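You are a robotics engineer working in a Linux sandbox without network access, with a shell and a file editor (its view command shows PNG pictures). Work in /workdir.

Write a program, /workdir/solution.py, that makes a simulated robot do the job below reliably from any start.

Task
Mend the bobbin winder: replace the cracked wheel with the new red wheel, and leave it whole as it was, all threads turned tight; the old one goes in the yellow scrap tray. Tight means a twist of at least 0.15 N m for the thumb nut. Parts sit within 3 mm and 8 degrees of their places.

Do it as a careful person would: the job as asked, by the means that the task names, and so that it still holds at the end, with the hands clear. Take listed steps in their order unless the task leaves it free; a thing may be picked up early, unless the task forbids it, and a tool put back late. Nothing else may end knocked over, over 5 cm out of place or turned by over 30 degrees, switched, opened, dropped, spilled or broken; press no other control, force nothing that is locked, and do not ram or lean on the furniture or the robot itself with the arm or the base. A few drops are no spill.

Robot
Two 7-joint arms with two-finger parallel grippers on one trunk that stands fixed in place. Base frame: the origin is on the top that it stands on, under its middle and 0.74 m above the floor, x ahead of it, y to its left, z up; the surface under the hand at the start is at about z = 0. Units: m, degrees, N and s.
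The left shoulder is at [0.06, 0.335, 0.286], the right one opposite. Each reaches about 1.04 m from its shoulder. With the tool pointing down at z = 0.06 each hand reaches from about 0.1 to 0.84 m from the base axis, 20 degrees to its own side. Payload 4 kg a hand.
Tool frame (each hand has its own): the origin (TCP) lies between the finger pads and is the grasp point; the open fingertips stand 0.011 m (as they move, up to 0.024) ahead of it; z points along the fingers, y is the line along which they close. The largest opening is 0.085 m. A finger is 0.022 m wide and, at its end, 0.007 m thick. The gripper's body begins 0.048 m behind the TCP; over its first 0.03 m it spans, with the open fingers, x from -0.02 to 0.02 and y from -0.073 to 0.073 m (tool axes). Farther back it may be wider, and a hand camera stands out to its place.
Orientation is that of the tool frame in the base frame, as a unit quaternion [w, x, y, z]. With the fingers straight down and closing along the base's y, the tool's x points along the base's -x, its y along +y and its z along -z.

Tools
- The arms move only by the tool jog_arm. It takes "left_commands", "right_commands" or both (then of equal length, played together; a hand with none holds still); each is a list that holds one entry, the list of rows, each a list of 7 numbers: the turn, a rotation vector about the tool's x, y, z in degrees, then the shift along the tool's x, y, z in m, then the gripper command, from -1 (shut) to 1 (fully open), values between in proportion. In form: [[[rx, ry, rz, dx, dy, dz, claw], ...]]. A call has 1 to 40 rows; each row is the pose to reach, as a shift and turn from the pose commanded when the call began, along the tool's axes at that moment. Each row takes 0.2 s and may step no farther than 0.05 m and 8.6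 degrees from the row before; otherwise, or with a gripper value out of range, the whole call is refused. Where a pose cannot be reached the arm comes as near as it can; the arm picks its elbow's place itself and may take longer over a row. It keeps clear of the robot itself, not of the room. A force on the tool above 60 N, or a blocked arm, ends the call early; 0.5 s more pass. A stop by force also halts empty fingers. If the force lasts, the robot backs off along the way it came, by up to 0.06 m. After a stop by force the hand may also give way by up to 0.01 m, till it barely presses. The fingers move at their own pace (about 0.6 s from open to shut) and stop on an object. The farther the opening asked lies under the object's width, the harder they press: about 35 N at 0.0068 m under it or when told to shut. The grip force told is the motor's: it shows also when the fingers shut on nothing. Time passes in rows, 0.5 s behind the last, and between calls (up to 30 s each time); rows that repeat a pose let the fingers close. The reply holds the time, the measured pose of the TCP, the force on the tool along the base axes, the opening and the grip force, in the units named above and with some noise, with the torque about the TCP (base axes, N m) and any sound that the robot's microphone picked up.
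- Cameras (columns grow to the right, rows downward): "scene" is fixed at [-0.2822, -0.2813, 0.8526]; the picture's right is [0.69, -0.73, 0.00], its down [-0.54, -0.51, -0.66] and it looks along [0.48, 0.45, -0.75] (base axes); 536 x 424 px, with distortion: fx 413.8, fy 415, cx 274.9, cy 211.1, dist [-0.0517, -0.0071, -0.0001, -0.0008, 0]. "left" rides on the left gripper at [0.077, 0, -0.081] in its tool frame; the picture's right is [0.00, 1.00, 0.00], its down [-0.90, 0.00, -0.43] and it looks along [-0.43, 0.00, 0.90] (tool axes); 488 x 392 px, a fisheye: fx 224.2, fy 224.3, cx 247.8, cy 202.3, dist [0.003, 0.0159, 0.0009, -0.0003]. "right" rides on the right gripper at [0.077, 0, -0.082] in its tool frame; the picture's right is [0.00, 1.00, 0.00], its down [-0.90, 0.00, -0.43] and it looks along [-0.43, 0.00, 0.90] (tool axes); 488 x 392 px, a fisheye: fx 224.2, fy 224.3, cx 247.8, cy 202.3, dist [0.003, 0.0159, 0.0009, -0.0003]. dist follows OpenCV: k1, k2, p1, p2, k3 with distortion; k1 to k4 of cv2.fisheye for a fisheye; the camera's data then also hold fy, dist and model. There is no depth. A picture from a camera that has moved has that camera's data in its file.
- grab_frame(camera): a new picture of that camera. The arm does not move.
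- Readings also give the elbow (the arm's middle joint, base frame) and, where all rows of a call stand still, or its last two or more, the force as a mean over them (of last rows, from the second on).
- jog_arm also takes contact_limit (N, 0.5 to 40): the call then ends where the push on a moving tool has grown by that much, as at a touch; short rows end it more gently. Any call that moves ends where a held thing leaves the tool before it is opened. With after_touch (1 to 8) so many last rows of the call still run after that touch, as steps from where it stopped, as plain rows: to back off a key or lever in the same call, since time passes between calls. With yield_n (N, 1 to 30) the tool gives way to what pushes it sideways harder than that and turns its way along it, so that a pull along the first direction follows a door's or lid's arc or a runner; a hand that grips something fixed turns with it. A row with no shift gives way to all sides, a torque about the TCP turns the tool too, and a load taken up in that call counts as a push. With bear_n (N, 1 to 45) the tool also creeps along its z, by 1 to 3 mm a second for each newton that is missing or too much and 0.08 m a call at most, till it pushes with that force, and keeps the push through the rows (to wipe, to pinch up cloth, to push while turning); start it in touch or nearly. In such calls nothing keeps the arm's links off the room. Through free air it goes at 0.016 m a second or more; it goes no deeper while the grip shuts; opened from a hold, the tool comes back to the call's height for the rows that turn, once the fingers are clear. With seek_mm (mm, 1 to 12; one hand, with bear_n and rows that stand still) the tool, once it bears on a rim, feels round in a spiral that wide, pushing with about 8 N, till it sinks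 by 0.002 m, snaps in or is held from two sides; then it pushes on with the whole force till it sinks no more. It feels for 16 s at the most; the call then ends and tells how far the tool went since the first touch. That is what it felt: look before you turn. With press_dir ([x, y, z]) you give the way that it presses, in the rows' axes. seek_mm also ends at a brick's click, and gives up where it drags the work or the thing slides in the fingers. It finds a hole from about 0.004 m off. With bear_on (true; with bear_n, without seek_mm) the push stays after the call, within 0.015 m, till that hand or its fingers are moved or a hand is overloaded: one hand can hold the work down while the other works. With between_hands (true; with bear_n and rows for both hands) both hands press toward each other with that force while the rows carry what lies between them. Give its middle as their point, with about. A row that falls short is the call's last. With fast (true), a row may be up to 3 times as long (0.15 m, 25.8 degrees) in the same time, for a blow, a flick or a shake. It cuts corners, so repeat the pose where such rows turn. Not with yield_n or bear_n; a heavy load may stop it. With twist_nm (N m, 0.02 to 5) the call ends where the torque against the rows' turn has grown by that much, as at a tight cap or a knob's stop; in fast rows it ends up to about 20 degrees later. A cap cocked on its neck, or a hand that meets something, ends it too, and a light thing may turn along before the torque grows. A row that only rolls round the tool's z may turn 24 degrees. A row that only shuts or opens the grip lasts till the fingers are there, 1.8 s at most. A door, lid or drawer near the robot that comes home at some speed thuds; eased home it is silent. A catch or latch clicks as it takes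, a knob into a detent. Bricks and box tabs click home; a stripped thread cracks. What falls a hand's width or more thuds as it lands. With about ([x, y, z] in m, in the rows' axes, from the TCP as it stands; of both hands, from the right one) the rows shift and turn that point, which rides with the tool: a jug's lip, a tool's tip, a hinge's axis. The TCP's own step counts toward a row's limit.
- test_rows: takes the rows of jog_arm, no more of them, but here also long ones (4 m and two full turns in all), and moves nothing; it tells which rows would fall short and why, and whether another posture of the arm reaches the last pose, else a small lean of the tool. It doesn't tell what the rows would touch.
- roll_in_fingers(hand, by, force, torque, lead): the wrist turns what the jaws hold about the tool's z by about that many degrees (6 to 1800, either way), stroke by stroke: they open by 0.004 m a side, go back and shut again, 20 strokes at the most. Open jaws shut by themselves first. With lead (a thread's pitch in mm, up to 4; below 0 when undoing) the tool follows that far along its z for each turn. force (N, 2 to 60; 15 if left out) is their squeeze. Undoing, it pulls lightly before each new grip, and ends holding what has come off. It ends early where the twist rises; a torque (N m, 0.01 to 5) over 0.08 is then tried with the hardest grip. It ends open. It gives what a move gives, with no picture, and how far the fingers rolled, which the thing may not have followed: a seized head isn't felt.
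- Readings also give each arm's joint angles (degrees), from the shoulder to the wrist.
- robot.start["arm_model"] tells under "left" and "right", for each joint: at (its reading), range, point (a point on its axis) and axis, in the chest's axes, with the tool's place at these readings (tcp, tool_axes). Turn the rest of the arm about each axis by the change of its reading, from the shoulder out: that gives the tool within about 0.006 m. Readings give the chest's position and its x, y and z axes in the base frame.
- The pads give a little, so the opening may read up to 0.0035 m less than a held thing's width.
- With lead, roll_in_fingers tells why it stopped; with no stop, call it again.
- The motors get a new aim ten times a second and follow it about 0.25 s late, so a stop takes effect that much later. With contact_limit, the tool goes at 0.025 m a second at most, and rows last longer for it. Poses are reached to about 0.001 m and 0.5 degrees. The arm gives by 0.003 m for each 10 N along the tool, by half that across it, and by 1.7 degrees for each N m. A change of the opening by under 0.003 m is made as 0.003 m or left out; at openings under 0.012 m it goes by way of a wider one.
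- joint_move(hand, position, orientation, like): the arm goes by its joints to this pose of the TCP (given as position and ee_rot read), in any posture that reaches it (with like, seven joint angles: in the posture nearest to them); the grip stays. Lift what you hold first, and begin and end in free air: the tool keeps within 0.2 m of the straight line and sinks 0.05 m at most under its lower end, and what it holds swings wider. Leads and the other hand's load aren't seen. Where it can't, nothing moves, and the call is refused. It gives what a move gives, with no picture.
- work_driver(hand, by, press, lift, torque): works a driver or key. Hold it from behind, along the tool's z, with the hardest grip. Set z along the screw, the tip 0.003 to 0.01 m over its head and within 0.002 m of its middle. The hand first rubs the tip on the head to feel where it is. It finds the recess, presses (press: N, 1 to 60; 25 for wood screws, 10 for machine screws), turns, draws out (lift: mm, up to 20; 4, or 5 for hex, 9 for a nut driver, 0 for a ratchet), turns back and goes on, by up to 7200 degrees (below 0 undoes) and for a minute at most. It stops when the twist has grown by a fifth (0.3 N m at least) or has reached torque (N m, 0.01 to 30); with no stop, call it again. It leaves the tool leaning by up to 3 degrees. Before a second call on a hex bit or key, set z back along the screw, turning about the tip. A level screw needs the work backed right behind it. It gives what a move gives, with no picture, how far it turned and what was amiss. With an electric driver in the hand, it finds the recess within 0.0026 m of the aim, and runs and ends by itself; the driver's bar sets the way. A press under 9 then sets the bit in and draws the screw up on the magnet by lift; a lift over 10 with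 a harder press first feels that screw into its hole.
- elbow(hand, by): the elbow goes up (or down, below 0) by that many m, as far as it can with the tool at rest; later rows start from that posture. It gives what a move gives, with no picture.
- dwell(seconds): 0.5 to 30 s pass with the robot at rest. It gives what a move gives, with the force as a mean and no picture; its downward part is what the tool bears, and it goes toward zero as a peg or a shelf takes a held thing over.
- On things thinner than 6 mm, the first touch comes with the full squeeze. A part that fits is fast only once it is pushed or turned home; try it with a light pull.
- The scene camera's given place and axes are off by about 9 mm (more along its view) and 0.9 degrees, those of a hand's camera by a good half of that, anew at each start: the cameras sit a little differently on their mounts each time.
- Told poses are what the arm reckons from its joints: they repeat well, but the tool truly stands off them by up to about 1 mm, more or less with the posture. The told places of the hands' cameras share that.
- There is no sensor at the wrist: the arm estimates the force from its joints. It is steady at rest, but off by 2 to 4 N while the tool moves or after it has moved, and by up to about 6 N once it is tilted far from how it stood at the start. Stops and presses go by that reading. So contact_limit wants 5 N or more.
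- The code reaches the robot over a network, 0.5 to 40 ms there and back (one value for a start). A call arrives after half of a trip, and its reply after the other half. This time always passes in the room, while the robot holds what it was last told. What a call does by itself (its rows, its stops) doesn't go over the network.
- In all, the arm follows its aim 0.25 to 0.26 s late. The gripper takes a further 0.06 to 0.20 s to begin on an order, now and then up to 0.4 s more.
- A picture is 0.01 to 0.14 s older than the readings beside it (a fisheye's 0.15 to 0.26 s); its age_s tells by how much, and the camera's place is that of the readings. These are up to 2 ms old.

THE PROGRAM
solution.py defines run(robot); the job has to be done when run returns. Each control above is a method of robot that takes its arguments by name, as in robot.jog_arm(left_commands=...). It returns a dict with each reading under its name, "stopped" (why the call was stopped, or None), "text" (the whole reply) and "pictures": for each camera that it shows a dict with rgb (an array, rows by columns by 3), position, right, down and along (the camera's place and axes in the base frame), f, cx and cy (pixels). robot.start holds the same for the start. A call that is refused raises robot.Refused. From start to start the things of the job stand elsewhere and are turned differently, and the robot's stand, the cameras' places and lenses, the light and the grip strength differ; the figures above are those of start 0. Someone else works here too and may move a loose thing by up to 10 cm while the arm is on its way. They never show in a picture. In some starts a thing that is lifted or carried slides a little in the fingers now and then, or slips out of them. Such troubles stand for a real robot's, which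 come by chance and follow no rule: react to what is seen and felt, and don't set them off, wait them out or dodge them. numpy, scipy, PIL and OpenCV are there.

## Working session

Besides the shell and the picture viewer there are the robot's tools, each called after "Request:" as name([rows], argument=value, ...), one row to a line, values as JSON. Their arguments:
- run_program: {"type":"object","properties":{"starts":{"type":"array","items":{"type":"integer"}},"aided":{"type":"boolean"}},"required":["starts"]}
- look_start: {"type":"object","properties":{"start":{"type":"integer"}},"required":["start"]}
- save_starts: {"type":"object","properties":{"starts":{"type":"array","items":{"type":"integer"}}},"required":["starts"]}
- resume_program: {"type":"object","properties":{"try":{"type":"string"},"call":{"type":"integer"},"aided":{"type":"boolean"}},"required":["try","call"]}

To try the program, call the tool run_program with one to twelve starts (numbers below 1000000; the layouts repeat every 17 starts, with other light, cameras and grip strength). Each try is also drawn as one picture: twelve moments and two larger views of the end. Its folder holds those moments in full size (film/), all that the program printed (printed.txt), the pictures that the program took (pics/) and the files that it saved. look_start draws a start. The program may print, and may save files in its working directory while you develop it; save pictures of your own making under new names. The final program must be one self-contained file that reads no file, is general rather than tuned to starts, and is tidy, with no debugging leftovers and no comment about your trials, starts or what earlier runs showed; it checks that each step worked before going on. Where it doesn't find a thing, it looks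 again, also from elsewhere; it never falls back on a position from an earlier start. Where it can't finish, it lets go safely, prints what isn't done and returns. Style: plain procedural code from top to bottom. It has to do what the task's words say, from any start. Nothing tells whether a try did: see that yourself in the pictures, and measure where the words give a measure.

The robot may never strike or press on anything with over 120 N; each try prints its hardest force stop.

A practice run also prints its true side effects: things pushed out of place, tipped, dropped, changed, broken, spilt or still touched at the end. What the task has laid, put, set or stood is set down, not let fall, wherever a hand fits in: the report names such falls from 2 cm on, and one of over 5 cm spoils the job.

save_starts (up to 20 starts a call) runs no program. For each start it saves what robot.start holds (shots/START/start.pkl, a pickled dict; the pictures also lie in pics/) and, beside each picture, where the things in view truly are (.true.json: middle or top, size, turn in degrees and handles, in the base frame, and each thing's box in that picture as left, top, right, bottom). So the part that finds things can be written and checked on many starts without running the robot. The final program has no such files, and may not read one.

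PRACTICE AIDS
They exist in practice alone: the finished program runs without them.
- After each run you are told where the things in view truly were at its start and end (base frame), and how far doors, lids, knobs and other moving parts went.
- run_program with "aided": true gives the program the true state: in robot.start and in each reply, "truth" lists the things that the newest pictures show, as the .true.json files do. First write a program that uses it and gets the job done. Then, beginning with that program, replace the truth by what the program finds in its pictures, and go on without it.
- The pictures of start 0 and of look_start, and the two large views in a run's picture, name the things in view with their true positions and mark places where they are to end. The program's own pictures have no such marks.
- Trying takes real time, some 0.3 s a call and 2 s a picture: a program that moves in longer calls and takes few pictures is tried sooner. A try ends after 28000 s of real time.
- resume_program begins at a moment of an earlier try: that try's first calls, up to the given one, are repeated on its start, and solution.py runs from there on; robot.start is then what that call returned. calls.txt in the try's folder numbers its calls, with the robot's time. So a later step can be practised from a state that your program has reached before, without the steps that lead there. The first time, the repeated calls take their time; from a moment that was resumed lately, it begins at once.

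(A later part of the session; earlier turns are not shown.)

```bash
cd /workdir; cat src/s3_motion.py
```

```text
# ---------------------------------------------------------------- the parts

def part(shape, seen, width, height, seat=None, engages=0.0, length=0.0, grip=0, facets=15, turns=0,
         metal=False, tipped=()):
    """A part's template and the score at which it counts as seen; its width in the jaws and its
    height; its seat (along the winder, height) and how far it slides onto its pin there; the yaw
    of its grip against the winder's, and the angle to the next grip; and how far round its yaw
    has to be looked for."""
    half = width / 2
    rim = oblong(length / 2, half, 0, 9, 2) if length else circle(half, 0, 8)
    around = oblong(length / 2 + 0.01, half + 0.012, 0, 9, 1) if length else circle(1.3 * half + 0.008, 0)
    face = lambda colour: [(circle(0.6 * half, height, 8), colour, 0.3)] if metal else []
    return SimpleNamespace(
        shape=shape, seen=seen, on_heap=with_colours(shape, face(PALE), seen + 0.1 + 0.25 * metal),
        on_table=with_colours(shape, [(around, WOOD, 0.3), *face(GREY)], seen + 0.38 + 0.2 * metal),
        lump=template([(circle(half, half), 1)], [(circle(0.4 * half, half, 8), WOOD, -0.6), (around, WOOD, 0.6)]),
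        rim=rim[:, :3], width=width, height=height, seat=seat, engages=engages, length=length,
        grip=grip, facets=facets, turns=turns, tipped=tipped)


PARTS = {
    "bobbin": part(BOBBIN, 0.3, 0.020, 0.012, (0.043, 0.044), 0.013, metal=True, tipped=BOBBIN_TIPPED),
    "crank": part(CRANK, 0.6, 0.040, 0.032, (-0.029, 0.044), 0.010, grip=90, facets=60, turns=180,
                  tipped=CRANK_TIPPED),
    "first nut": part(NUT, 0.3, 0.026, 0.015, (-0.090, 0.043), 0.009, metal=True, tipped=NUT_TIPPED),
    "second nut": part(NUT, 0.3, 0.026, 0.015, (0.090, 0.043), 0.009, metal=True, tipped=NUT_TIPPED),
    "cover": part(COVER, 0.45, 0.044, 0.009, (0.0, 0.034), 0.023, length=0.208, facets=180, turns=180),
    "cracked wheel": part(OLD_WHEEL, 0.45, 0.034, 0.012, (0.016, 0.014), 0.012, tipped=OLD_WHEEL_TIPPED),
    "red wheel": part(NEW_WHEEL, 0.6, 0.034, 0.012, (0.016, 0.014), 0.012, tipped=NEW_WHEEL_TIPPED)}
THINGS = {**PARTS, "tray": part(TRAY, 0.55, 0.09, 0.025, length=0.11, turns=90)}
NUTS = ("first nut", "second nut")
TRAY_FLOOR = 0.004
THREAD_PITCH = 0.001
THREAD_LENGTH = 0.006


class Setback(Exception):
    """A step has gone wrong and may be tried again."""


class Stuck(Exception):
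    """The job cannot go on."""


# ---------------------------------------------------------------- room to move

SHOULDERS = {"left": np.array([0.06, 0.333, 0.286]), "right": np.array([0.06, -0.333, 0.286])}
UPPER_ARM, FOREARM, WRIST_TO_TCP = 0.42, 0.314, 0.31
CAMERA_AT = np.array([0.077, 0, -0.081])
WIDE_OPEN = 0.085
HIGH = 0.37
BENCH_HALVES = (0.59, 0.455)
MAP_CORNER, MAP_CELL, MAP_SIZE = np.array([-0.2, -0.7]), 0.004, (225, 350)


def block(place, x, y, half_x, half_y, rounding, top):
    """An upright box with rounded corners that stands on the table."""
    return [*placed(place, [[x, y, 0]])[0, :2], place[3], half_x, half_y, rounding, place[2] + top]


def blocks_of(name, place):
    if name == "winder":
        pins = [(-0.09, 0.008, 0.034), (0.09, 0.008, 0.034), (-0.09, 0.003, 0.052), (0.09, 0.003, 0.052),
                (-0.029, 0.028, 0.026), (-0.029, 0.005, 0.054), (0.016, 0.003, 0.026),
                (0.043, 0.009, 0.026), (0.043, 0.003, 0.057)]
        return [block(place, 0, 0, 0.11, 0.035, 0, 0.012), block(place, 0, 0, 0.129, 0.009, 0, 0.006),
                *[block(place, u, 0, 0, 0, radius, top) for u, radius, top in pins]]
    if name == "tray":
        return [block(place, 0, 0, 0.055, 0.045, 0, TRAY_FLOOR),
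                *[block(place, s * 0.0535, 0, 0.0015, 0.045, 0, 0.025) for s in (-1, 1)],
                *[block(place, 0, s * 0.0435, 0.055, 0.0015, 0, 0.025) for s in (-1, 1)]]
    if name == "leaflet":
        return [block(place, 0, (0.2 + front) / 2, 0.215, (0.2 - front) / 2, 0, min(0.27, 1.73 * front + 0.03))
                for front in np.arange(0, 0.15, 0.02)]
    thing = PARTS[name]
    if thing.length:
        return [block(place, 0, 0, thing.length / 2, thing.width / 2, 0, thing.height)]
    return [block(place, 0, 0, 0, 0, thing.width / 2, thing.height)]


def walls(job):
    """The arms keep to the stretch of bench round the winder, as walls may lie beyond it."""
    winder = job.places.get("winder")
    sides = [(s * (BENCH_HALVES[0] + 1), 0) for s in (-1, 1)] + [(0, s * (BENCH_HALVES[1] + 1)) for s in (-1, 1)]
    return [block(winder, x, y, 1, 1, 0, 1) for x, y in sides if winder is not None]


def obstacles(job, skip=()):
    """The robot's own columns and all that is known. The hands keep high until the winder is found."""
    mast = [[0, 0, 0, 0, 0, 0.05, 0.1], [-0.02, -0.005, 0, 0.06, 0, 0.03, 0.9]]
    columns = [[*shoulder[:2], 0, 0, 0, 0.055, 0.7] for shoulder in SHOULDERS.values()]
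    things = [row for name, place in job.places.items() if name not in skip for row in blocks_of(name, place)]
    return np.array(mast + columns + (walls(job) + things or [[0, 0, 0, 2, 2, 0, 0.29]]))


def beside(points, blocks):
    """Level distance of each point from each block; below zero inside."""
    points, blocks = np.float32(points), np.float32(blocks)
    x, y = points[..., None, 0] - blocks[:, 0], points[..., None, 1] - blocks[:, 1]
    c, s = heading(blocks[:, 2]).T
    u, v = abs(c * x + s * y) - blocks[:, 3], abs(c * y - s * x) - blocks[:, 4]
    return outside_corner(u, v) - blocks[:, 5]


def outside_corner(u, v):
    """Signed distance from the quarter plane where u and v are below zero."""
    return np.sqrt(np.maximum(u, 0) ** 2 + np.maximum(v, 0) ** 2) + np.minimum(np.maximum(u, v), 0)


def surface_under(points, blocks, within=0.0):
    return np.max((beside(points, blocks) < within) * blocks[:, 6], axis=-1)


def bare_room(job, points):
    """How far each point is from anything that did not look like bare table at first."""
    cells = np.clip(np.round((points[..., :2] - MAP_CORNER) / MAP_CELL).astype(int), 0, np.array(MAP_SIZE) - 1)
    return job.bare[cells[..., 0], cells[..., 1]]


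def tool_axes(poses):
    (cy, sy), (cp, sp) = np.moveaxis(heading(poses[..., 3]), -1, 0), np.moveaxis(heading(poses[..., 4]), -1, 0)
    x, z = np.stack([cp * cy, cp * sy, sp], -1), np.stack([sp * cy, sp * sy, -cp], -1)
    return np.stack([x, np.cross(z, x), z], -1)


def tips_ahead(opening):
    return np.interp(opening, [0.026, 0.044, 0.06, WIDE_OPEN], [0.0242, 0.0224, 0.0195, 0.0112])


def hand_balls(arm, opening):
    """The hand and its load as balls (x, y, z, radius) in the tool frame."""
    half, tip = opening / 2, tips_ahead(opening)
    finger = [(0.007, half + 0.004, tip - 0.004, 0.004), (-0.007, half + 0.004, tip - 0.004, 0.004),
              (0, half + 0.005, tip - 0.02, 0.011), (0, half + 0.012, tip - 0.045, 0.018),
              (0, 0.046, -0.065, 0.028)]
    balls = [(x, s * y, z, radius) for x, y, z, radius in finger for s in (-1, 1)]
    balls += [(0.08, 0, -0.09, 0.028)] + [(0, 0, z, 0.047) for z in (-0.11, -0.17, -0.24, -0.31)]
    if arm.load:
        rim = placed([0.0, 0, -arm.load.droop, arm.load.turn], PARTS[arm.load.name].rim) * [1, -1, -1]
        balls += [(*point, 0) for point in rim + arm.load.offset]
    return np.array(balls)


def gaps(poses, balls, blocks):
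    """How far the hand is from each block at each of the poses."""
    balls, blocks, rows = np.float32(balls), np.float32(blocks), []
    for batch in batches(np.float32(poses), 100):
        points = batch[:, None, :3] + balls[:, :3] @ tool_axes(batch).transpose(0, 2, 1)
        rows.append((outside_corner(beside(points, blocks), points[..., 2:] - blocks[:, 6]) - balls[:, 3:]).min(axis=1))
    return np.vstack(rows)


def clearance(poses, balls, blocks):
    return gaps(poses, balls, blocks).min(axis=1)


def wrists(arm, poses):
    return poses[..., :3] - WRIST_TO_TCP * tool_axes(poses)[..., 2] - arm.shoulder


def wrist_turn(arm, poses):
    """The hand's yaw against the line from its shoulder: about the angle of the last joint."""
    return wrap(poses[..., 3] - bearing(wrists(arm, poses)))


def unwound(arm, poses):
    """The poses with yaws between which the wrist can turn without passing its stop."""
    poses = np.array(poses)
    poses[:, 3] = bearing(wrists(arm, poses)) + wrist_turn(arm, poses)
    return poses


def in_reach(job, arm, poses):
    """Whether the arm can take the poses, elbow up and off the walls, without leaning backward."""
    wrist = wrists(arm, poses)
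    span = np.linalg.norm(wrist, axis=-1)
    bend = np.arccos(np.clip((UPPER_ARM ** 2 + span ** 2 - FOREARM ** 2) / (2 * UPPER_ARM * span), -1, 1))
    rise = np.arcsin(wrist[..., 2:] / span[..., None]) + bend[..., None]
    elbow = UPPER_ARM * np.concatenate([np.cos(rise) * heading(bearing(wrist)), np.sin(rise)], -1)
    wrist_bend = np.sum((wrist - elbow) * tool_axes(poses)[..., 2], axis=-1) / FOREARM
    elbow_room = beside(arm.shoulder + elbow, np.reshape(walls(job), (-1, 7))).min(axis=-1, initial=1)
    return ((span > 0.25) & (span < 0.722) & (rise[..., 0] < np.radians(88)) & (elbow_room > 0.11)
            & (wrist_bend > np.cos(np.radians(112))) & (abs(wrist_turn(arm, poses)) < 160))


# ---------------------------------------------------------------- moving a hand

def make_arm(robot, name):
    arm = SimpleNamespace(robot=robot, name=name, shoulder=SHOULDERS[name], opening=WIDE_OPEN,
                          load=None, mount=np.zeros(6), calibrated=False)
    take_reading(arm, robot.start, 1)
    return arm


def take_reading(arm, reply, trust):
    """Note the measured pose, and draw the reckoned commanded pose that much toward it."""
    w, x, y, z = reply[arm.name + "_ee_rot"]
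    arm.position, arm.rotation = np.array(reply[arm.name + "_position"]), Rotation.from_quat([x, y, z, w])
    arm.width, arm.elbow = reply[arm.name + "_gripper_width"], np.array(reply[arm.name + "_elbow"])
    if trust == 1:
        arm.aim = arm.position, arm.rotation
    elif trust:
        shift, turn = arm.position - arm.aim[0], (arm.rotation * arm.aim[1].inv()).as_rotvec()
        trust = 1 if np.linalg.norm(shift) > 0.0018 or np.linalg.norm(turn) > 0.02 else trust
        arm.aim = arm.aim[0] + trust * shift, Rotation.from_rotvec(trust * turn) * arm.aim[1]


def pose_of(position, rotation):
    axes = rotation.as_matrix()
    return np.array([*position, bearing(axes[:, 1]) + 90, np.degrees(np.arcsin(axes[2, 0]))])


def measured(arm):
    return pose_of(arm.position, arm.rotation)


def raised(pose, by):
    return pose + np.array([0, 0, by, 0, 0])


def at_height(pose, z):
    return np.array([pose[0], pose[1], z, pose[3], pose[4]])


def path(arm, corners, step=0.03, turn=8.0):
    """The poses of rows that run through the corners."""
    corners, poses = unwound(arm, corners), []
    for start, end in zip(corners, corners[1:]):
        change = end - start
        count = np.ceil(max(np.linalg.norm(change[:3]) / step, np.linalg.norm(change[3:]) / turn, 1e-6))
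        poses += [start + change * (i + 1) / count for i in range(int(count))]
    return np.array(poses)


def rows_for(arm, poses, opening):
    position, rotation = arm.aim
    turns = (rotation.inv() * Rotation.from_matrix(tool_axes(poses))).as_rotvec(degrees=True)
    shifts = rotation.inv().apply(poses[:, :3] - position)
    return np.column_stack([turns, shifts, np.full(len(poses), 2 * opening / WIDE_OPEN - 1)]).tolist()


def jog(arm, rows, trust, **options):
    reply = arm.robot.jog_arm(**{arm.name + "_commands": [rows]}, **options)
    position, rotation = arm.aim
    arm.aim = position + rotation.apply(rows[-1][3:6]), rotation * Rotation.from_rotvec(rows[-1][:3], degrees=True)
    cut_short = reply["stopped"] or "out of reach" in reply["text"] or "bear_n" in options
    take_reading(arm, reply, 1 if cut_short else trust)
    return reply["stopped"]


def still_rows(arm, count):
    return [[0.0] * 6 + [2 * arm.opening / WIDE_OPEN - 1]] * count


def follow(job, arm, poses, opening=None, free=True, **options):
    """Set the grip, then run through the poses. Tells why the arm stopped early, if it did."""
    lead, stopped = 0, None
    if opening is not None and opening != arm.opening:
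        arm.opening, lead = opening, 1
    while (len(poses) or lead) and not stopped:
        batch, poses = poses[:40 - lead], poses[40 - lead:]
        rows = still_rows(arm, lead) + (rows_for(arm, batch, arm.opening) if len(batch) else [])
        stopped, lead = jog(arm, rows, 0.4 if free else 0, **options), 0
        check_load(job, arm)
    return stopped


def astray(job, name, what):
    """Note that a thing may now lie anywhere near its last place, and give the setback for it."""
    job.threaded.pop(name, None)
    job.seated.discard(name)
    job.lost.add(name)
    return Setback(f"the {name} {what}")


def check_load(job, arm):
    if arm.load and arm.width < PARTS[arm.load.name].width - 0.006:
        name, place = arm.load.name, load_place(arm)
        place[2] = min(place[2], surface_under(place, obstacles(job)))
        job.places[name], arm.load = place, None
        raise astray(job, name, "slipped out of the fingers")


def load_place(arm):
    return np.array([*(arm.position + arm.rotation.apply(arm.load.offset)), measured(arm)[3] + arm.load.turn])


def grip(job, arm, opening):
    follow(job, arm, [], opening, free=False)


def move(job, arm, corners, opening=None, step=0.03):
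    """Go through the corners in free air, with a short rest at each."""
    poses = path(arm, [pose_of(*arm.aim), *np.repeat(corners, 2, axis=0)], step)
    if follow(job, arm, poses, opening) or np.linalg.norm(arm.position - corners[-1][:3]) > 0.008:
        raise Setback(f"the {arm.name} hand did not get where it was sent")


def feel(job, arm, corner, end, limit, slow=0.0015):
    """Go to the corner and, slowly, on to the end, but stop at a touch. Tells if it touched."""
    poses = np.vstack([path(arm, [pose_of(*arm.aim), corner], 0.005), path(arm, [corner, end], slow)])
    return bool(follow(job, arm, poses, free=False, contact_limit=limit))


def raise_elbow(job, arm):
    """The elbow creeps sideways as the wrist turns, toward whatever stands beside the bench."""
    sideways = heading(bearing(wrists(arm, measured(arm))) + 90)
    if abs((arm.elbow - arm.shoulder)[:2] @ sideways) > 0.06:
        take_reading(arm, arm.robot.elbow(hand=arm.name, by=0.3), 0.4)
        check_load(job, arm)


def rise(job, arm, z):
    """Go straight up to a height, as far as the arm can."""
    here = pose_of(*arm.aim)
    follow(job, arm, path(arm, [here, at_height(here, max(here[2], z))], 0.012))


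# ---------------------------------------------------------------- finding the way

def scatter(job, ends, count):
    """Random poses about the way between two poses."""
    shares = np.clip(job.chance.uniform(-0.3, 1.3, (count, 4)), 0, 1)[:, [0, 0, 1, 2, 3]]
    spread = job.chance.choice([0, 0.3, 1], (count, 3))[:, [0, 0, 1, 2, 2]] * [0.11, 0.11, 0.12, 70, 0]
    strays = spread * job.chance.normal(size=(count, 5))
    strays[:, 2] = abs(strays[:, 2])
    return ends[0] + shares * (ends[1] - ends[0]) + strays


def find_route(job, arm, goal, opening, count):
    """The corners of the cheapest clear way to the goal by so many random poses, or None.

    A way costs more where room is scarce and where a load is carried high or off the bare table.
    """
    balls, blocks = hand_balls(arm, opening), obstacles(job)
    ends = unwound(arm, [pose_of(*arm.aim), goal])
    least = np.minimum(0.005, gaps(ends, balls, blocks).min(axis=0) - 0.002)
    vias = unwound(arm, scatter(job, ends, count))
    nodes = np.vstack([ends, vias[in_reach(job, arm, vias) & (clearance(vias, balls, blocks) > 0.005)]])
    scaled = nodes * [1, 1, 1, 0.0016, 0.005]
    lengths = cdist(scaled, scaled)
    linked = np.argsort(np.argsort(lengths, axis=1), axis=1) < 12
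    linked[:2] = True
    starts, stops = np.nonzero(np.triu(linked | linked.T, 1))
    counts = (lengths[starts, stops] / 0.012).astype(int) + 1
    legs = np.repeat(np.arange(len(counts)), counts)
    shares = np.concatenate([(np.arange(n) + 0.5) / n for n in counts])
    poses = nodes[starts[legs]] + shares[:, None] * (nodes[stops] - nodes[starts])[legs]
    rooms = gaps(poses, balls, blocks)
    room = rooms.min(axis=1)
    tolls = 1 + 3 * ramp(room, 0.03, 0.012) + 30 * ramp(room, 0.012, 0.004) + 300 * ~in_reach(job, arm, poses)
    if arm.load:
        open_table = np.minimum(beside(poses, blocks).min(axis=1), bare_room(job, poses))
        tolls += poses[:, 2] / 0.04 + 6 * ramp(open_table, 0.04, 0.01)
    tolls[np.any(rooms < least, axis=1)] = np.inf
    costs = np.full(lengths.shape, np.inf)
    costs[starts, stops] = (lengths[starts, stops] + 1e-6) * np.bincount(legs, tolls) / counts + 0.08
    total, onward = dijkstra(costs, directed=False, indices=1, return_predecessors=True)
    if total[0] > 25:
        return None
    route = [onward[0]]
    while route[-1] != 1:
        route.append(onward[route[-1]])
    return nodes[route]


def robot_agrees(arm, corners):
    poses = path(arm, [pose_of(*arm.aim), *corners], 0.2, 45)
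    reply = arm.robot.test_rows(**{arm.name + "_commands": [rows_for(arm, poses, arm.opening)]})
    return "every row is in reach" in reply["text"]


def travel(job, arm, goal, opening=WIDE_OPEN, lift=0.0):
    """Go to `lift` over the goal, if there is a way there and on down. Tells whether there was."""
    for count in (150, 450):
        corners = find_route(job, arm, raised(goal, lift), arm.width if arm.load else opening, count)
        if corners is not None and robot_agrees(arm, [*corners, goal]):
            route = np.vstack([pose_of(*arm.aim), corners])
            for corner in path(arm, route, np.inf, 25 if abs(route[:, 4]).max() > 20 else 65):
                move(job, arm, [corner], *((None, 0.022) if arm.load else (opening, 0.035)))
                raise_elbow(job, arm)
            return True
    return False


def ranked(job, arm, poses, costs, opening, lift, skip=(), least=0.0):
    """Those of the poses that have room and are in reach, the best first. After setbacks the
    order is shuffled a little, so that another try takes another way."""
    turns = wrist_turn(arm, poses)
    costs = costs + (turns / 130) ** 2 + abs(poses[:, 4]) / 15 * (1 + 0.5 * np.sin(np.radians(turns)) ** 2)
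    usable = np.flatnonzero(in_reach(job, arm, poses) & in_reach(job, arm, raised(poses, lift)))
    usable = usable[np.argsort(costs[usable])[:6000]]
    poses, costs = poses[usable], costs[usable]
    balls, blocks = hand_balls(arm, opening), obstacles(job, skip)
    room, body_room = clearance(poses, balls, blocks), clearance(poses, balls[balls[:, 3] > 0.015], blocks)
    costs += 2 * ramp(room, 0.004, -0.002) - 60 * np.minimum(room, 0.012) - 40 * np.minimum(body_room, 0.03)
    costs += 0.3 * max(0, job.setbacks - 1) * job.chance.random(len(costs))
    return poses[room >= least][np.argsort(costs[room >= least])]


def approach(job, arm, poses, costs, opening, lift, skip=(), least=0.0):
    """Go to `lift` over the best of the poses that there is a way to. Gives that pose, or None."""
    poses = ranked(job, arm, poses, costs, opening, lift, skip, least)
    for spacing in np.linspace(0.03, 0.1, 12):
        if not len(poses):
            break
        best = poses[0]
        if travel(job, arm, best, opening, lift):
            return best
        poses = poses[(np.hypot(*(poses[:, :2] - best[:2]).T) > spacing) | (poses[:, 4] != best[4])
                      | (abs(wrap(poses[:, 3] - best[3])) > 20)]
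    return None


def go_home(job, arm):
    if not travel(job, arm, arm.home):
        raise Setback(f"there is no clear way back for the {arm.name} hand")


def use(job, arm):
    """Only one hand at a time is over the table."""
    if job.active is not arm:
        go_home(job, job.active)
        job.active = arm
```

```bash
cd /workdir; cat src/s1_head.py src/s2_vision.py; cat src/dbg.py
```

```text
"""Mend the bobbin winder: strip it, swap the cracked wheel for the red one, and rebuild it.

Lengths are in metres and angles in degrees, in the base frame. The place of a thing is
(x, y, z of its underside, yaw). The pose of a hand is (x, y, z of the TCP, yaw, pitch): yaw is
the heading of the tool's x axis, and with pitch 0 the fingers point straight down.
"""
from types import SimpleNamespace

import cv2
import numpy as np
from scipy.optimize import least_squares
from scipy.sparse.csgraph import dijkstra
from scipy.spatial.distance import cdist
from scipy.spatial.transform import Rotation

# ---------------------------------------------------------------- plane geometry

def wrap(angle):
    return (angle + 180) % 360 - 180


def heading(angle):
    return np.stack([np.cos(np.radians(angle)), np.sin(np.radians(angle))], -1)


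def bearing(vector):
    return np.degrees(np.arctan2(vector[..., 1], vector[..., 0]))


def apart(a, b):
    return float(np.hypot(a[0] - b[0], a[1] - b[1]))


def placed(places, points):
    """Points given in a thing's own frame, in the base frame, for one place or a list of them."""
    x, y, z, yaw = np.moveaxis(np.asarray(places)[..., None, :4], -1, 0)
    c, s = np.cos(np.radians(yaw)), np.sin(np.radians(yaw))
    u, v, w = np.asarray(points, x.dtype).T
    return np.stack([x + c * u - s * v, y + s * u + c * v, z + w], -1)


def grid(*ticks):
    return np.stack(np.meshgrid(*ticks, indexing="ij"), -1).reshape(-1, len(ticks))


def batches(rows, size=2000):
    return np.array_split(rows, len(rows) // size + 1)


# ---------------------------------------------------------------- what the things look like

WOOD, RED, TEAL, YELLOW, PALE, GREY, DARK = range(7)


def circle(radius, z, count=16, at=(0, 0)):
    """Rows of point, outward normal and the widest probe that still fits the outline."""
    normals = heading(np.arange(count) * 360 / count)
    return np.array([[*(at + radius * n), z, *n, 0, 0.7 * radius] for n in normals])


def oblong(half_x, half_y, z, count_x, count_y):
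    span = 0.5 * min(half_x, half_y)
    along = lambda half, count: (np.arange(count) + 0.5) * 2 * half / count - half
    return np.array(
        [[x, s * half_y, z, 0, s, 0, span] for x in along(half_x, count_x) for s in (-1, 1)]
        + [[s * half_x, y, z, s, 0, 0, span] for y in along(half_y, count_y) for s in (-1, 1)])


def template(edges, colours, feet=()):
    """Edges and feet are (outline, weight), at the top and at the bottom of a wall; they show where
    the wall or the face beside it is turned to the camera. Colours are (outline, colour, weight)."""
    outlines = [(rows, weight, 1) for rows, weight in edges] + [(rows, weight, -1) for rows, weight in feet]
    rows = np.vstack([rows for rows, _, _ in outlines])
    return SimpleNamespace(
        points=rows[:, :3], walls=rows[:, 3:6], across=rows[:, 3:6], spans=rows[:, 6],
        faces=np.vstack([np.tile([0, 0, up], (len(r), 1)) for r, _, up in outlines]),
        weights=np.concatenate([np.full(len(r), weight / len(r)) for r, weight, _ in outlines]),
        colours=colours, radius=np.hypot(rows[:, 0], rows[:, 1]).max())


def disc(radius, height, bore, chamfer=0.0, colours=(), rings=()):
    edges = [(circle(radius - chamfer, height, 24), 2), (circle(bore, height, 12), 1), *rings]
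    return template(edges, colours, feet=[(circle(radius, 0, 24), 1)])


def with_colours(shape, colours, seen):
    return SimpleNamespace(**{**vars(shape), "colours": [*shape.colours, *colours], "seen": seen})


def tipped(radius, height, colour, tilt, edges=(), feet=()):
    """A disc, maybe with further outlines, tipped about the y axis through its middle onto z = 0."""
    shape = template([(circle(radius, height / 2, 20), 1), *edges], [], [(circle(radius, -height / 2, 20), 1), *feet])
    turn = Rotation.from_euler("y", tilt, degrees=True).apply
    middle = np.array([0, 0, -turn(shape.points)[:, 2].min()])
    colours = [(turn(circle(0.6 * radius, 0, 8)[:, :3]) + middle, colour, 0.3),
               (circle(1.3 * radius + 0.008, 0), WOOD, 0.2)]
    return SimpleNamespace(**{
        **vars(shape), "tilt": tilt, "seen": 0.8, "points": turn(shape.points) + middle, "colours": colours,
        "walls": turn(shape.walls), "faces": turn(shape.faces), "across": turn(shape.walls + shape.faces) / 2 ** 0.5})


def leaning(rows, foot):
    """Rows drawn on a flat sheet, stood up at 60 degrees on its edge y = -foot."""
    tilt = Rotation.from_euler("x", 60, degrees=True)
    points = tilt.apply(rows[:, :3] + [0, foot, 0])
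    return np.column_stack([points, tilt.apply(rows[:, 3:6]), rows[:, 6]])


HANDLE_AT = (0, -0.0145)
COVER_HOLES = [(-0.09, 0.0038), (-0.029, 0.006), (0.016, 0.0125), (0.043, 0.0045), (0.09, 0.0038)]

BOBBIN = disc(0.0102, 0.011, 0.003)
NUT = disc(0.0132, 0.0145, 0.0024, 0.001)
OLD_WHEEL = disc(0.017, 0.012, 0.003, 0, [(circle(0.014, 0.012), DARK, 0.2)], [(circle(0.011, 0.012), 2)])
NEW_WHEEL = disc(0.017, 0.012, 0.003, 0, [(circle(0.014, 0.012), RED, 0.6)], [(circle(0.011, 0.012), 2)])
CRANK = template(
    [(circle(0.022, 0.0095, 32), 3), (circle(0.0047, 0.031, 12, HANDLE_AT), 0.7)],
    [(circle(0.015, 0.01), DARK, 0.3), (circle(0.003, 0.031, 6, HANDLE_AT), YELLOW, 0.15)],
    feet=[(circle(0.022, 0, 32), 3)])
COLLAR = template([(circle(0.008, 0.0145), 1)], [])
BOBBIN_TIPPED = [tipped(0.0102, 0.011, RED, 90)]
NUT_TIPPED = [tipped(0.013, 0.0105, GREY, 90, feet=[(circle(0.008, -0.0092), 1)])]
OLD_WHEEL_TIPPED = [tipped(0.017, 0.012, DARK, 90)]
NEW_WHEEL_TIPPED = [tipped(0.017, 0.012, RED, 90)]
CRANK_TIPPED = [tipped(0.022, 0.01, DARK, tilt, edges=[(circle(0.0047, 0.026, 8, (x, 0)), 0.3)])
                for tilt, x in ((95, 0.0145), (144, -0.0145))]
COVER = template(
    [(oblong(0.104, 0.022, 0.009, 24, 4), 3)]
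    + [(circle(radius, 0.009, 12, (u, 0)), 0.7) for u, radius in COVER_HOLES],
    [(oblong(0.099, 0.017, 0.009, 12, 0), PALE, 0.3)])
WINDER = template(
    [(oblong(0.110, 0.035, 0.012, 8, 0), 1), (oblong(0.104, 0.022, 0.043, 8, 0), 1),
     (circle(0.022, 0.053, 12, (-0.029, 0)), 1.5), (circle(0.0125, 0.043, 8, (0.016, 0)), 0.5)],
    [(oblong(0.105, 0.029, 0.012, 8, 0), TEAL, 0.5), (oblong(0.105, 0.029, 0.012, 8, 0), WOOD, -0.4),
     (oblong(0.1, 0.015, 0.043, 8, 0), PALE, 0.4), (oblong(0.15, 0.065, 0, 6, 2), WOOD, 0.5),
     (circle(0.011, 0.056, 6, (-0.029, 0)), DARK, 0.2)])
TRAY = template(
    [(oblong(0.055, 0.045, 0.025, 6, 5), 1)],
    [(oblong(0.048, 0.038, 0.02, 4, 3), YELLOW, 0.7), (oblong(0.068, 0.058, 0.02, 4, 3), YELLOW, -0.7)])
LEAFLET = template(
    [(leaning(oblong(0.21, 0.148, 0, 10, 7), 0.148), 1)],
    [(leaning(oblong(0.195, 0.133, 0, 8, 6), 0.148), PALE, 0.7),
     (leaning(oblong(0.23, 0.168, 0, 8, 6), 0.148), PALE, -0.7)])


# ---------------------------------------------------------------- finding things in pictures

def ramp(value, low, high):
    return np.clip((value - low) / (high - low), 0, 1)


def project(view, points):
    """Fisheye pixel columns and rows of base-frame points."""
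    rays = (points - view.position).astype(np.float32) @ view.axes.astype(np.float32)
    x, y, z = np.moveaxis(rays, -1, 0)
    side = np.sqrt(x * x + y * y) + np.float32(1e-9)
    angle = np.arctan2(side, z)
    scale = angle * np.polyval(view.lens, angle * angle) / side
    return view.cx + view.fx * scale * x, view.cy + view.fy * scale * y


def sample(view, image, points, outside=0.0):
    columns, rows = project(view, points)
    return cv2.remap(image, columns, rows, cv2.INTER_LINEAR, borderValue=(outside,) * 4)


def remounted(position, axes, mount):
    """A camera's place and axes, corrected by a shift and a turn in its own frame."""
    return position + axes @ mount[:3], axes @ Rotation.from_rotvec(mount[3:]).as_matrix()


def make_view(picture, mount):
    """A hand camera's picture with its pose and maps of the colours, told apart from the wood's."""
    told = (np.array(picture["position"]),
            np.column_stack([picture["right"], picture["down"], picture["along"]]))
    view = SimpleNamespace(
        told=told, lens=np.float32([*picture["dist"][::-1], 1]), fx=float(picture["f"]),
        fy=float(picture["fy"]), cx=float(picture["cx"]), cy=float(picture["cy"]))
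    view.position, view.axes = remounted(*told, mount)
    rgb = cv2.GaussianBlur(np.float32(picture["rgb"]), (0, 0), 0.7)
    view.shades = np.log(rgb + 25)
    red, green, blue = np.moveaxis(np.log(rgb + 12), -1, 0)
    tints = np.dstack([red - green, green - blue, green])
    ticks = np.linspace(-0.2, 0.2, 25)
    below = sample(view, tints, (grid(ticks, ticks, [0]) + [*view.position[:2], 0])[None])[0]
    woody = np.all((below > [0.08, 0.28, 4.1]) & (below < [0.6, 1.1, 5.6]), axis=1)
    wood = np.median(below[woody], axis=0) if woody.sum() > 20 else [0.25, 0.45, 4.8]
    redder, yellower, lighter = np.moveaxis(tints - np.float32(wood), -1, 0)
    view.colours = {
        WOOD: ramp(abs(redder), 0.18, 0.1) * ramp(abs(yellower - 0.04), 0.26, 0.17)
        * ramp(lighter, -1.3, -1.0),
        RED: ramp(redder, 0.15, 0.35),
        TEAL: ramp(redder, -0.22, -0.35),
        YELLOW: ramp(yellower, 0.12, 0.3),
        PALE: ramp(yellower, -0.1, -0.2) * ramp(lighter, -0.6, -0.3),
        GREY: ramp(yellower, -0.1, -0.22) * ramp(lighter, -1.1, -0.8),
        DARK: ramp(lighter, -0.4, -0.9)}
    return view


def rate(view, shape, places, slack):
    """How well the picture shows the thing at each of the places, give or take the slack."""
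    pixel = np.linalg.norm(view.position - places[:, :3].mean(axis=0)) / view.fx
    probes = shape.across * np.minimum(max(0.6 * slack, pixel), shape.spans)[:, None]
    inner, outer = placed(places, shape.points - probes), placed(places, shape.points + probes)
    step = sample(view, view.shades, inner, np.nan) - sample(view, view.shades, outer, np.nan)
    contrast = np.nan_to_num(np.sqrt(np.einsum("ijk,ijk->ij", step, step)))
    (c, s), (x, y, z) = heading(places[:, 3]).T, (view.position - places[:, :3]).T
    camera = np.column_stack([c * x + s * y, c * y - s * x, z])
    facing = lambda normals: camera @ normals.T > np.sum(shape.points * normals, axis=1)
    weights = shape.weights * (facing(shape.walls) | facing(shape.faces))
    score = (weights * contrast / (contrast + 0.3)).sum(axis=1) / weights.sum(axis=1)
    for rows, colour, weight in shape.colours:
        score += weight * sample(view, view.colours[colour], placed(places, rows[:, :3])).mean(axis=1)
    return score


def rate_all(views, shape, places, slack):
    """The mean over the two pictures that show the thing best."""
    scores = [[rate(view, shape, batch, slack) for view in views] for batch in batches(np.float32(places))]
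    return np.sort(np.hstack(scores), axis=0)[-2:].mean(axis=0)


def locate(views, shape, guess, reach, step, allowed=lambda places: np.full(len(places), True)):
    """The best allowed place within reach (x, y, z, yaw) of the guess, and its score.

    The best few places of a grid, `step` apart, each climb uphill in ever finer steps.
    """
    guess, reach = np.array(guess, float), np.array(reach, float)
    steps = np.array([step, step, step, np.degrees(step / shape.radius)]) * (reach > 0)
    counts = [int(np.ceil(r / s)) if s else 0 for r, s in zip(reach, steps)]
    places = guess + grid(*[np.linspace(-r, r, 2 * n + 1) for r, n in zip(reach, counts)])
    places = np.vstack([batch[allowed(batch)] for batch in batches(places)])
    if not len(places):
        return guess, 0.0
    places = places[np.argsort(-rate_all(views, shape, places, step))[:3000]]
    best = []
    while len(places) and len(best) < 24:
        best.append(places[0])
        places = places[np.any(abs(places - places[0]) > 1.5 * steps, axis=1)]
    best, moves = np.array(best), grid(*[(0, -1, 1) if s else (0,) for s in steps])
    for shrink in np.repeat(0.5 ** np.arange(1, 6), 2):
        trials = best[:, None] + moves * steps * shrink
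        scores = rate_all(views, shape, trials.reshape(-1, 4), step * shrink).reshape(len(best), -1)
        scores -= np.any(abs(trials - guess) > reach + steps, axis=-1)
        scores -= ~allowed(trials.reshape(-1, 4)).reshape(scores.shape)
        keep = np.argsort(-scores.max(axis=1))[:max(3, len(best) * 3 // 4)]
        best = trials[keep, scores[keep].argmax(axis=1)]
    return best[0], float(scores.max())


def best_of(sightings):
    return max(sightings, key=lambda sighting: sighting[1])




# ================= development logging (not part of the final program)
import time as _time, pickle as _pickle, traceback as _tb
_LOG = open('log.txt', 'w'); _T = SimpleNamespace(t=0.0, t0=_time.time(), truth=[], calls=0, job=None, pic=0, recs=[])
def _log(*a): print('%6.1f' % _T.t, *a, file=_LOG, flush=True)
def _f(p, k=4): return None if p is None else [round(float(x), k if i < 3 else 1) for i, x in enumerate(p)]
_NAMES = {'bobbin': 'orange bobbin', 'crank': 'crank wheel', 'first nut': 'thumb nut', 'second nut': 'thumb nut', 'cover': 'winder cover', 'tray': 'yellow scrap tray'}
def _true(name, near):
    c = [t for t in _T.truth if t['name'] == _NAMES.get(name, name)]
    if not c: return ''
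    t = min(c, key=lambda t: apart(t['centre'], near))
    return 'TRUE %s z%s yaw %s tilt %s d=%s' % (t["centre"][:2], t["foot_top_z"], t["yaw"], t["tilt"], [round(1000 * float(near[i] - t["centre"][i]), 1) for i in (0, 1)])
class _Spy:
    def __init__(s, r): s.r = r; s.start = r.start; s.Refused = r.Refused
    def __getattr__(s, n):
        def call(**k):
            t0 = _time.time()
            try: r = getattr(s.r, n)(**k)
            except s.Refused as e:
                _log('REFUSED', n, e, {a: b for a, b in k.items()}); raise
            _T.calls += 1; _T.t = r.get('time_s', _T.t)
            if n == 'grab_frame':
                _T.truth = [t for t in r.get('truth', []) if 'centre' in t] + [dict(t, name=t['name'], old=1) for t in _T.truth if not any(u['name'] == t['name'] for u in r.get('truth', []))]; _T.pic = _T.calls; _log('  pic', _T.calls, k['camera'])
                _T.recs.append(dict(call=_T.calls, camera=k['camera'], truth=_T.truth, pic={a: b for a, b in r['pictures'][k['camera']].items() if a != 'rgb'}))
            elif n == 'test_rows':
                if 'every row' not in r['text']: _log('  test:', r['text'].replace('\n', ' ')[:170])
            else:
                h = k.get('hand') or ('left' if 'left_commands' in k else 'right')
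                w, x, y, z = r[h + '_ee_rot']; rows = k.get(h + '_commands', [[]])[0]
                extra = [l for l in r['text'].split('\n') if not l.startswith(('left_', 'right_', 'chest', 'time_s', 'stopped', 'mean force')) and 'elbow' not in l]
                _log('  #%d' % _T.calls, h[0], n[:3], len(rows), {a: b for a, b in k.items() if 'commands' not in a and a != 'hand'} or '', _f(pose_of(r[h + '_position'], Rotation.from_quat([x, y, z, w]))), 'w', r[h + '_gripper_width'], r[h + '_finger_force'], 'F', r[h + '_wrist_force'], 'el', _f(r[h + '_elbow'], 2), ('STOP ' + r['stopped'][:130]) if r['stopped'] else '', ' | '.join(extra)[:260])
            return r
        return call
def _wrap(name, say):
    f = globals()[name]
    def g(*a, **k):
        t0 = _time.process_time()
        try: r = f(*a, **k)
        except (Setback, Stuck) as e:
            if not getattr(e, 'said', 0): _log('!!', type(e).__name__, e, 'in', name); e.said = 1
            raise
        m = say(r, *a, **k)
        if m: _log(name, m, 'cpu %.1f' % (_time.process_time() - t0) if _time.process_time() - t0 > 1 else '')
        return r
    globals()[name] = g
def _note(kind, name, **k):
    if _T.recs:
        arms = [a for a in (_T.job.worker, _T.job.helper) if a.name == _T.recs[-1]['camera']]
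        _T.recs[-1].setdefault('uses', []).append(dict(kind=kind, name=name, mount=arms[0].mount, position=arms[0].position, quat=arms[0].rotation.as_quat(), places=dict(_T.job.places), **k))
_wrap('survey', lambda r, job: {n: _f(p) for n, p in job.places.items()})
_wrap('fit_mount', lambda r, *a: (np.round(r[0][:3] * 1000, 1), np.round(np.degrees(r[0][3:]), 2), _f(r[1]), round(r[1][3], 2)))
_wrap('search_table', lambda r, job, views, name, around, reach, tipped=None: _note('search_table', name, around=around, result=r, count=len(views), reach=reach) or (name, getattr(tipped, 'tilt', 0), _f(r[0]), round(r[1], 2), _true(name, r[0])))
_wrap('search_heaps', lambda r, job, views, name, around, reach: (name, _f(r[0]), round(r[1], 2), _true(name, r[0])[-40:]))
_wrap('search_all', lambda r, job, views, name, around: _note('search_all', name, around=around, result=r, count=len(views)) or (name, r[2], _f(r[0]), round(r[1], 2), _true(name, r[0])))
_wrap('sight', lambda r, view, name, place, reach: _note('sight', name, around=place, result=r) or (name, _f(r[0]), round(r[1], 2), 'moved', np.round((r[0][:2] - place[:2]) * 1000, 1), _true(name, r[0])))
_wrap('approach', lambda r, job, arm, *a, **k: arm.name + ' ' + str(_f(r)))
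_wrap('find_route', lambda r, job, arm, goal, *a: 'NONE to %s' % _f(goal) if r is None else len(r) > 1 and str([_f(c, 3) for c in r]))
_wrap('push_home', lambda r, job, arm, pose, e: 'short %.1f side %s' % (r * 1000, np.round((arm.position - pose[:3])[:2] * 1000, 1)))
_wrap('stroke_middle', lambda r, job, arm, pose: 'rel %.0f' % wrap(r - pose[3] + wrist_turn(arm, pose)))
_wrap('lifts_off', lambda r, job, arm: '%s %s' % (r, job.threaded))
_wrap('twist_reaches', lambda r, job, arm, name, *a: (arm.robot.grab_frame(camera=arm.name) if _AIDED else 0, '%s %s %s' % (r, job.threaded, _true(name, job.seats[name])))[1])
for _n in ('pick', 'put_on', 'park', 'set_down', 'put_in_tray', 'start_thread', 'screw_down', 'unscrew', 'travel', 'move', 'follow', 'hunt', 'find', 'close_on', 'calibrate'): _wrap(_n, lambda *a, **k: None)
_check_hold = check_hold
def check_hold(arm):
    b, t = arm.load.offset.copy(), arm.load.turn
    _check_hold(arm); _note('hold', arm.load.name, before=b, turn=t, after=arm.load.offset)
    _log('check_hold', arm.load.name, np.round(b * 1000, 1), round(t, 1), '->', np.round(arm.load.offset * 1000, 1), round(arm.load.turn, 1), _true(arm.load.name, load_place(arm)))
_hold = hold
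def hold(job, arm, name, place, pitch):
    _hold(job, arm, name, place, pitch)
    _log('hold', name, np.round(arm.load.offset * 1000, 1), 'pitch', pitch, '->', round(float(arm.load.pitch)), 'askew' * bool(arm.load.askew))
_persist = persist
def persist(job, step, arguments):
    _T.job = job
    _log('=====', step.__name__, arguments, 'real %.0f' % (_time.time() - _T.t0))
    try: _persist(job, step, arguments)
    finally:
        _pickle.dump(_T.recs, open('recs.pkl', 'wb'))
    if step is get_ready:
        _log({n: _f(p) for n, p in job.places.items() if n not in job.seated}, 'reserved', {n: _f(b[0][:3]) for n, b in job.reserved.items()})
        np.save('bare.npy', job.bare.astype(np.float16))
_run = run
def run(robot):
    global _AIDED
    _AIDED = 'truth' in robot.start
    try: _run(_Spy(robot))
    except Exception:
        _log(_tb.format_exc()); print(_tb.format_exc()[-600:])
    _log('end real %.0f' % (_time.time() - _T.t0))
```

```bash
cd /workdir; grep -n -A9 'def search_table' src_v2/s4_job.py src_v3/s4_job.py; cat fa.sh; cat t25.py; cat t16.py
```

```text
src_v2/s4_job.py:115:def search_table(job, views, name, around, reach):
src_v2/s4_job.py-116-    """The best sighting of a thing on the table near a place, and by how much it counts as seen."""
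src_v2/s4_job.py-117-    thing, blocks = THINGS[name], obstacles(job, [name])
src_v2/s4_job.py-118-    place, score = locate(views, thing.on_table, (*around[:2], 0, 0), (reach, reach, 0, thing.turns),
src_v2/s4_job.py-119-                          thing.width / 5, lambda places: surface_under(places, blocks) == 0)
src_v2/s4_job.py-120-    return place, score - thing.seen_on_table
src_v2/s4_job.py-121-
src_v2/s4_job.py-122-
src_v2/s4_job.py-123-def search_heaps(job, views, name, around, reach):
src_v2/s4_job.py-124-    """The same for a thing that has come to lie on or against another."""
--
src_v3/s4_job.py:115:def search_table(job, views, name, around, reach, tipped=None):
src_v3/s4_job.py-116-    """The best sighting of a thing on the table near a place, and by how much it counts as seen."""
src_v3/s4_job.py-117-    thing, blocks = THINGS[name], obstacles(job, [name])
src_v3/s4_job.py-118-    shape = tipped or thing.on_table
src_v3/s4_job.py-119-    place, score = locate(views, shape, (*around[:2], 0, 0), (reach, reach, 0, 180 if tipped else thing.turns),
src_v3/s4_job.py-120-                          thing.width / 5, lambda places: beside(places, blocks).min(axis=1) > 0.3 * thing.width)
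src_v3/s4_job.py-121-    return place, score - shape.seen
src_v3/s4_job.py-122-
src_v3/s4_job.py-123-
src_v3/s4_job.py-124-def search_heaps(job, views, name, around, reach):
#!/bin/bash
# fa.sh seed : all layouts offline
python3 fake.py $(for i in 0 1 2 3 4 5 6 7 8; do echo $i:$1; done) > v/a.txt 2>&1 &
python3 fake.py $(for i in 9 10 11 12 13 14 15 16; do echo $i:$1; done) > v/b.txt 2>&1; wait
cat v/a.txt v/b.txt | cut -c1-${W:-200}
python3 mont.py v/m.png 6 0.6 v/f_{0,1,2,3,4,5,6,7,8,9,10,11,12,13,14,15,16}_$1.png
import re,glob,sys,numpy as np,collections
rows=collections.defaultdict(list)
for f in sorted(glob.glob('runs/'+sys.argv[1]+'/log.txt')):
    for l in open(f,errors='ignore'):
        m=re.search(r"#(\d+) (l) jog.*?\[(.*?)\] w .* el \[(.*?)\].*tool's z of: \[(.*?)\]",l)
        if not m: continue
        p=[float(x) for x in m.group(3).split(',')]; el=[float(x) for x in m.group(4).split(',')]; J=[float(x) for x in m.group(5).split(',')]
        d=np.subtract(p[:2],[0.06,-0.333])
        if np.hypot(*d)<0.145 and abs(p[4])<3 and p[2]<0.13:
            w=np.subtract(p[:2],[0.06,0.333]); side=(np.cross(w/np.linalg.norm(w),np.subtract(el[:2],[0.06,0.333])))
            rows[(round(p[0]/0.005)*5,round(p[1]/0.005)*5,int(round(((p[3]+180)%360-180)/15)*15))].append((J[0]-J[1],side,'body' in l,p[2]))
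for k,v in sorted(rows.items(),key=lambda kv:np.hypot(kv[0][0]-60,kv[0][1]+333)):
    v=np.array(v,float)
    if len(v)>=2: print(k,'d %.0f dir %.0f'%(np.hypot(k[0]-60,k[1]+333),np.degrees(np.arctan2(k[1]+333,k[0]-60))),'n',len(v),'Jspan min %d'%v[:,0].min(),'side %.2f..%.2f'%(v[:,1].min(),v[:,1].max()),'BODY'*int(v[:,2].any()))
import pickle,sys,numpy as np
for run in sys.argv[1:]:
    r=pickle.load(open(f'runs/{run}/recs.pkl','rb')); last={}
    for x in r:
        for t in x['truth']:
            if t['name'] in('leaflet','winder cover','yellow scrap tray') and not t.get('old'):
                c=(*t['centre'],t['yaw'],t['tilt'])
                if t['name'] in last and np.abs(np.subtract(c,last[t['name']][0]))[:3].max()>0.002: print(run,t['name'],'between calls',last[t['name']][1],x['call'],last[t['name']][0],'->',c)
                last[t['name']]=(c,x['call'])
```

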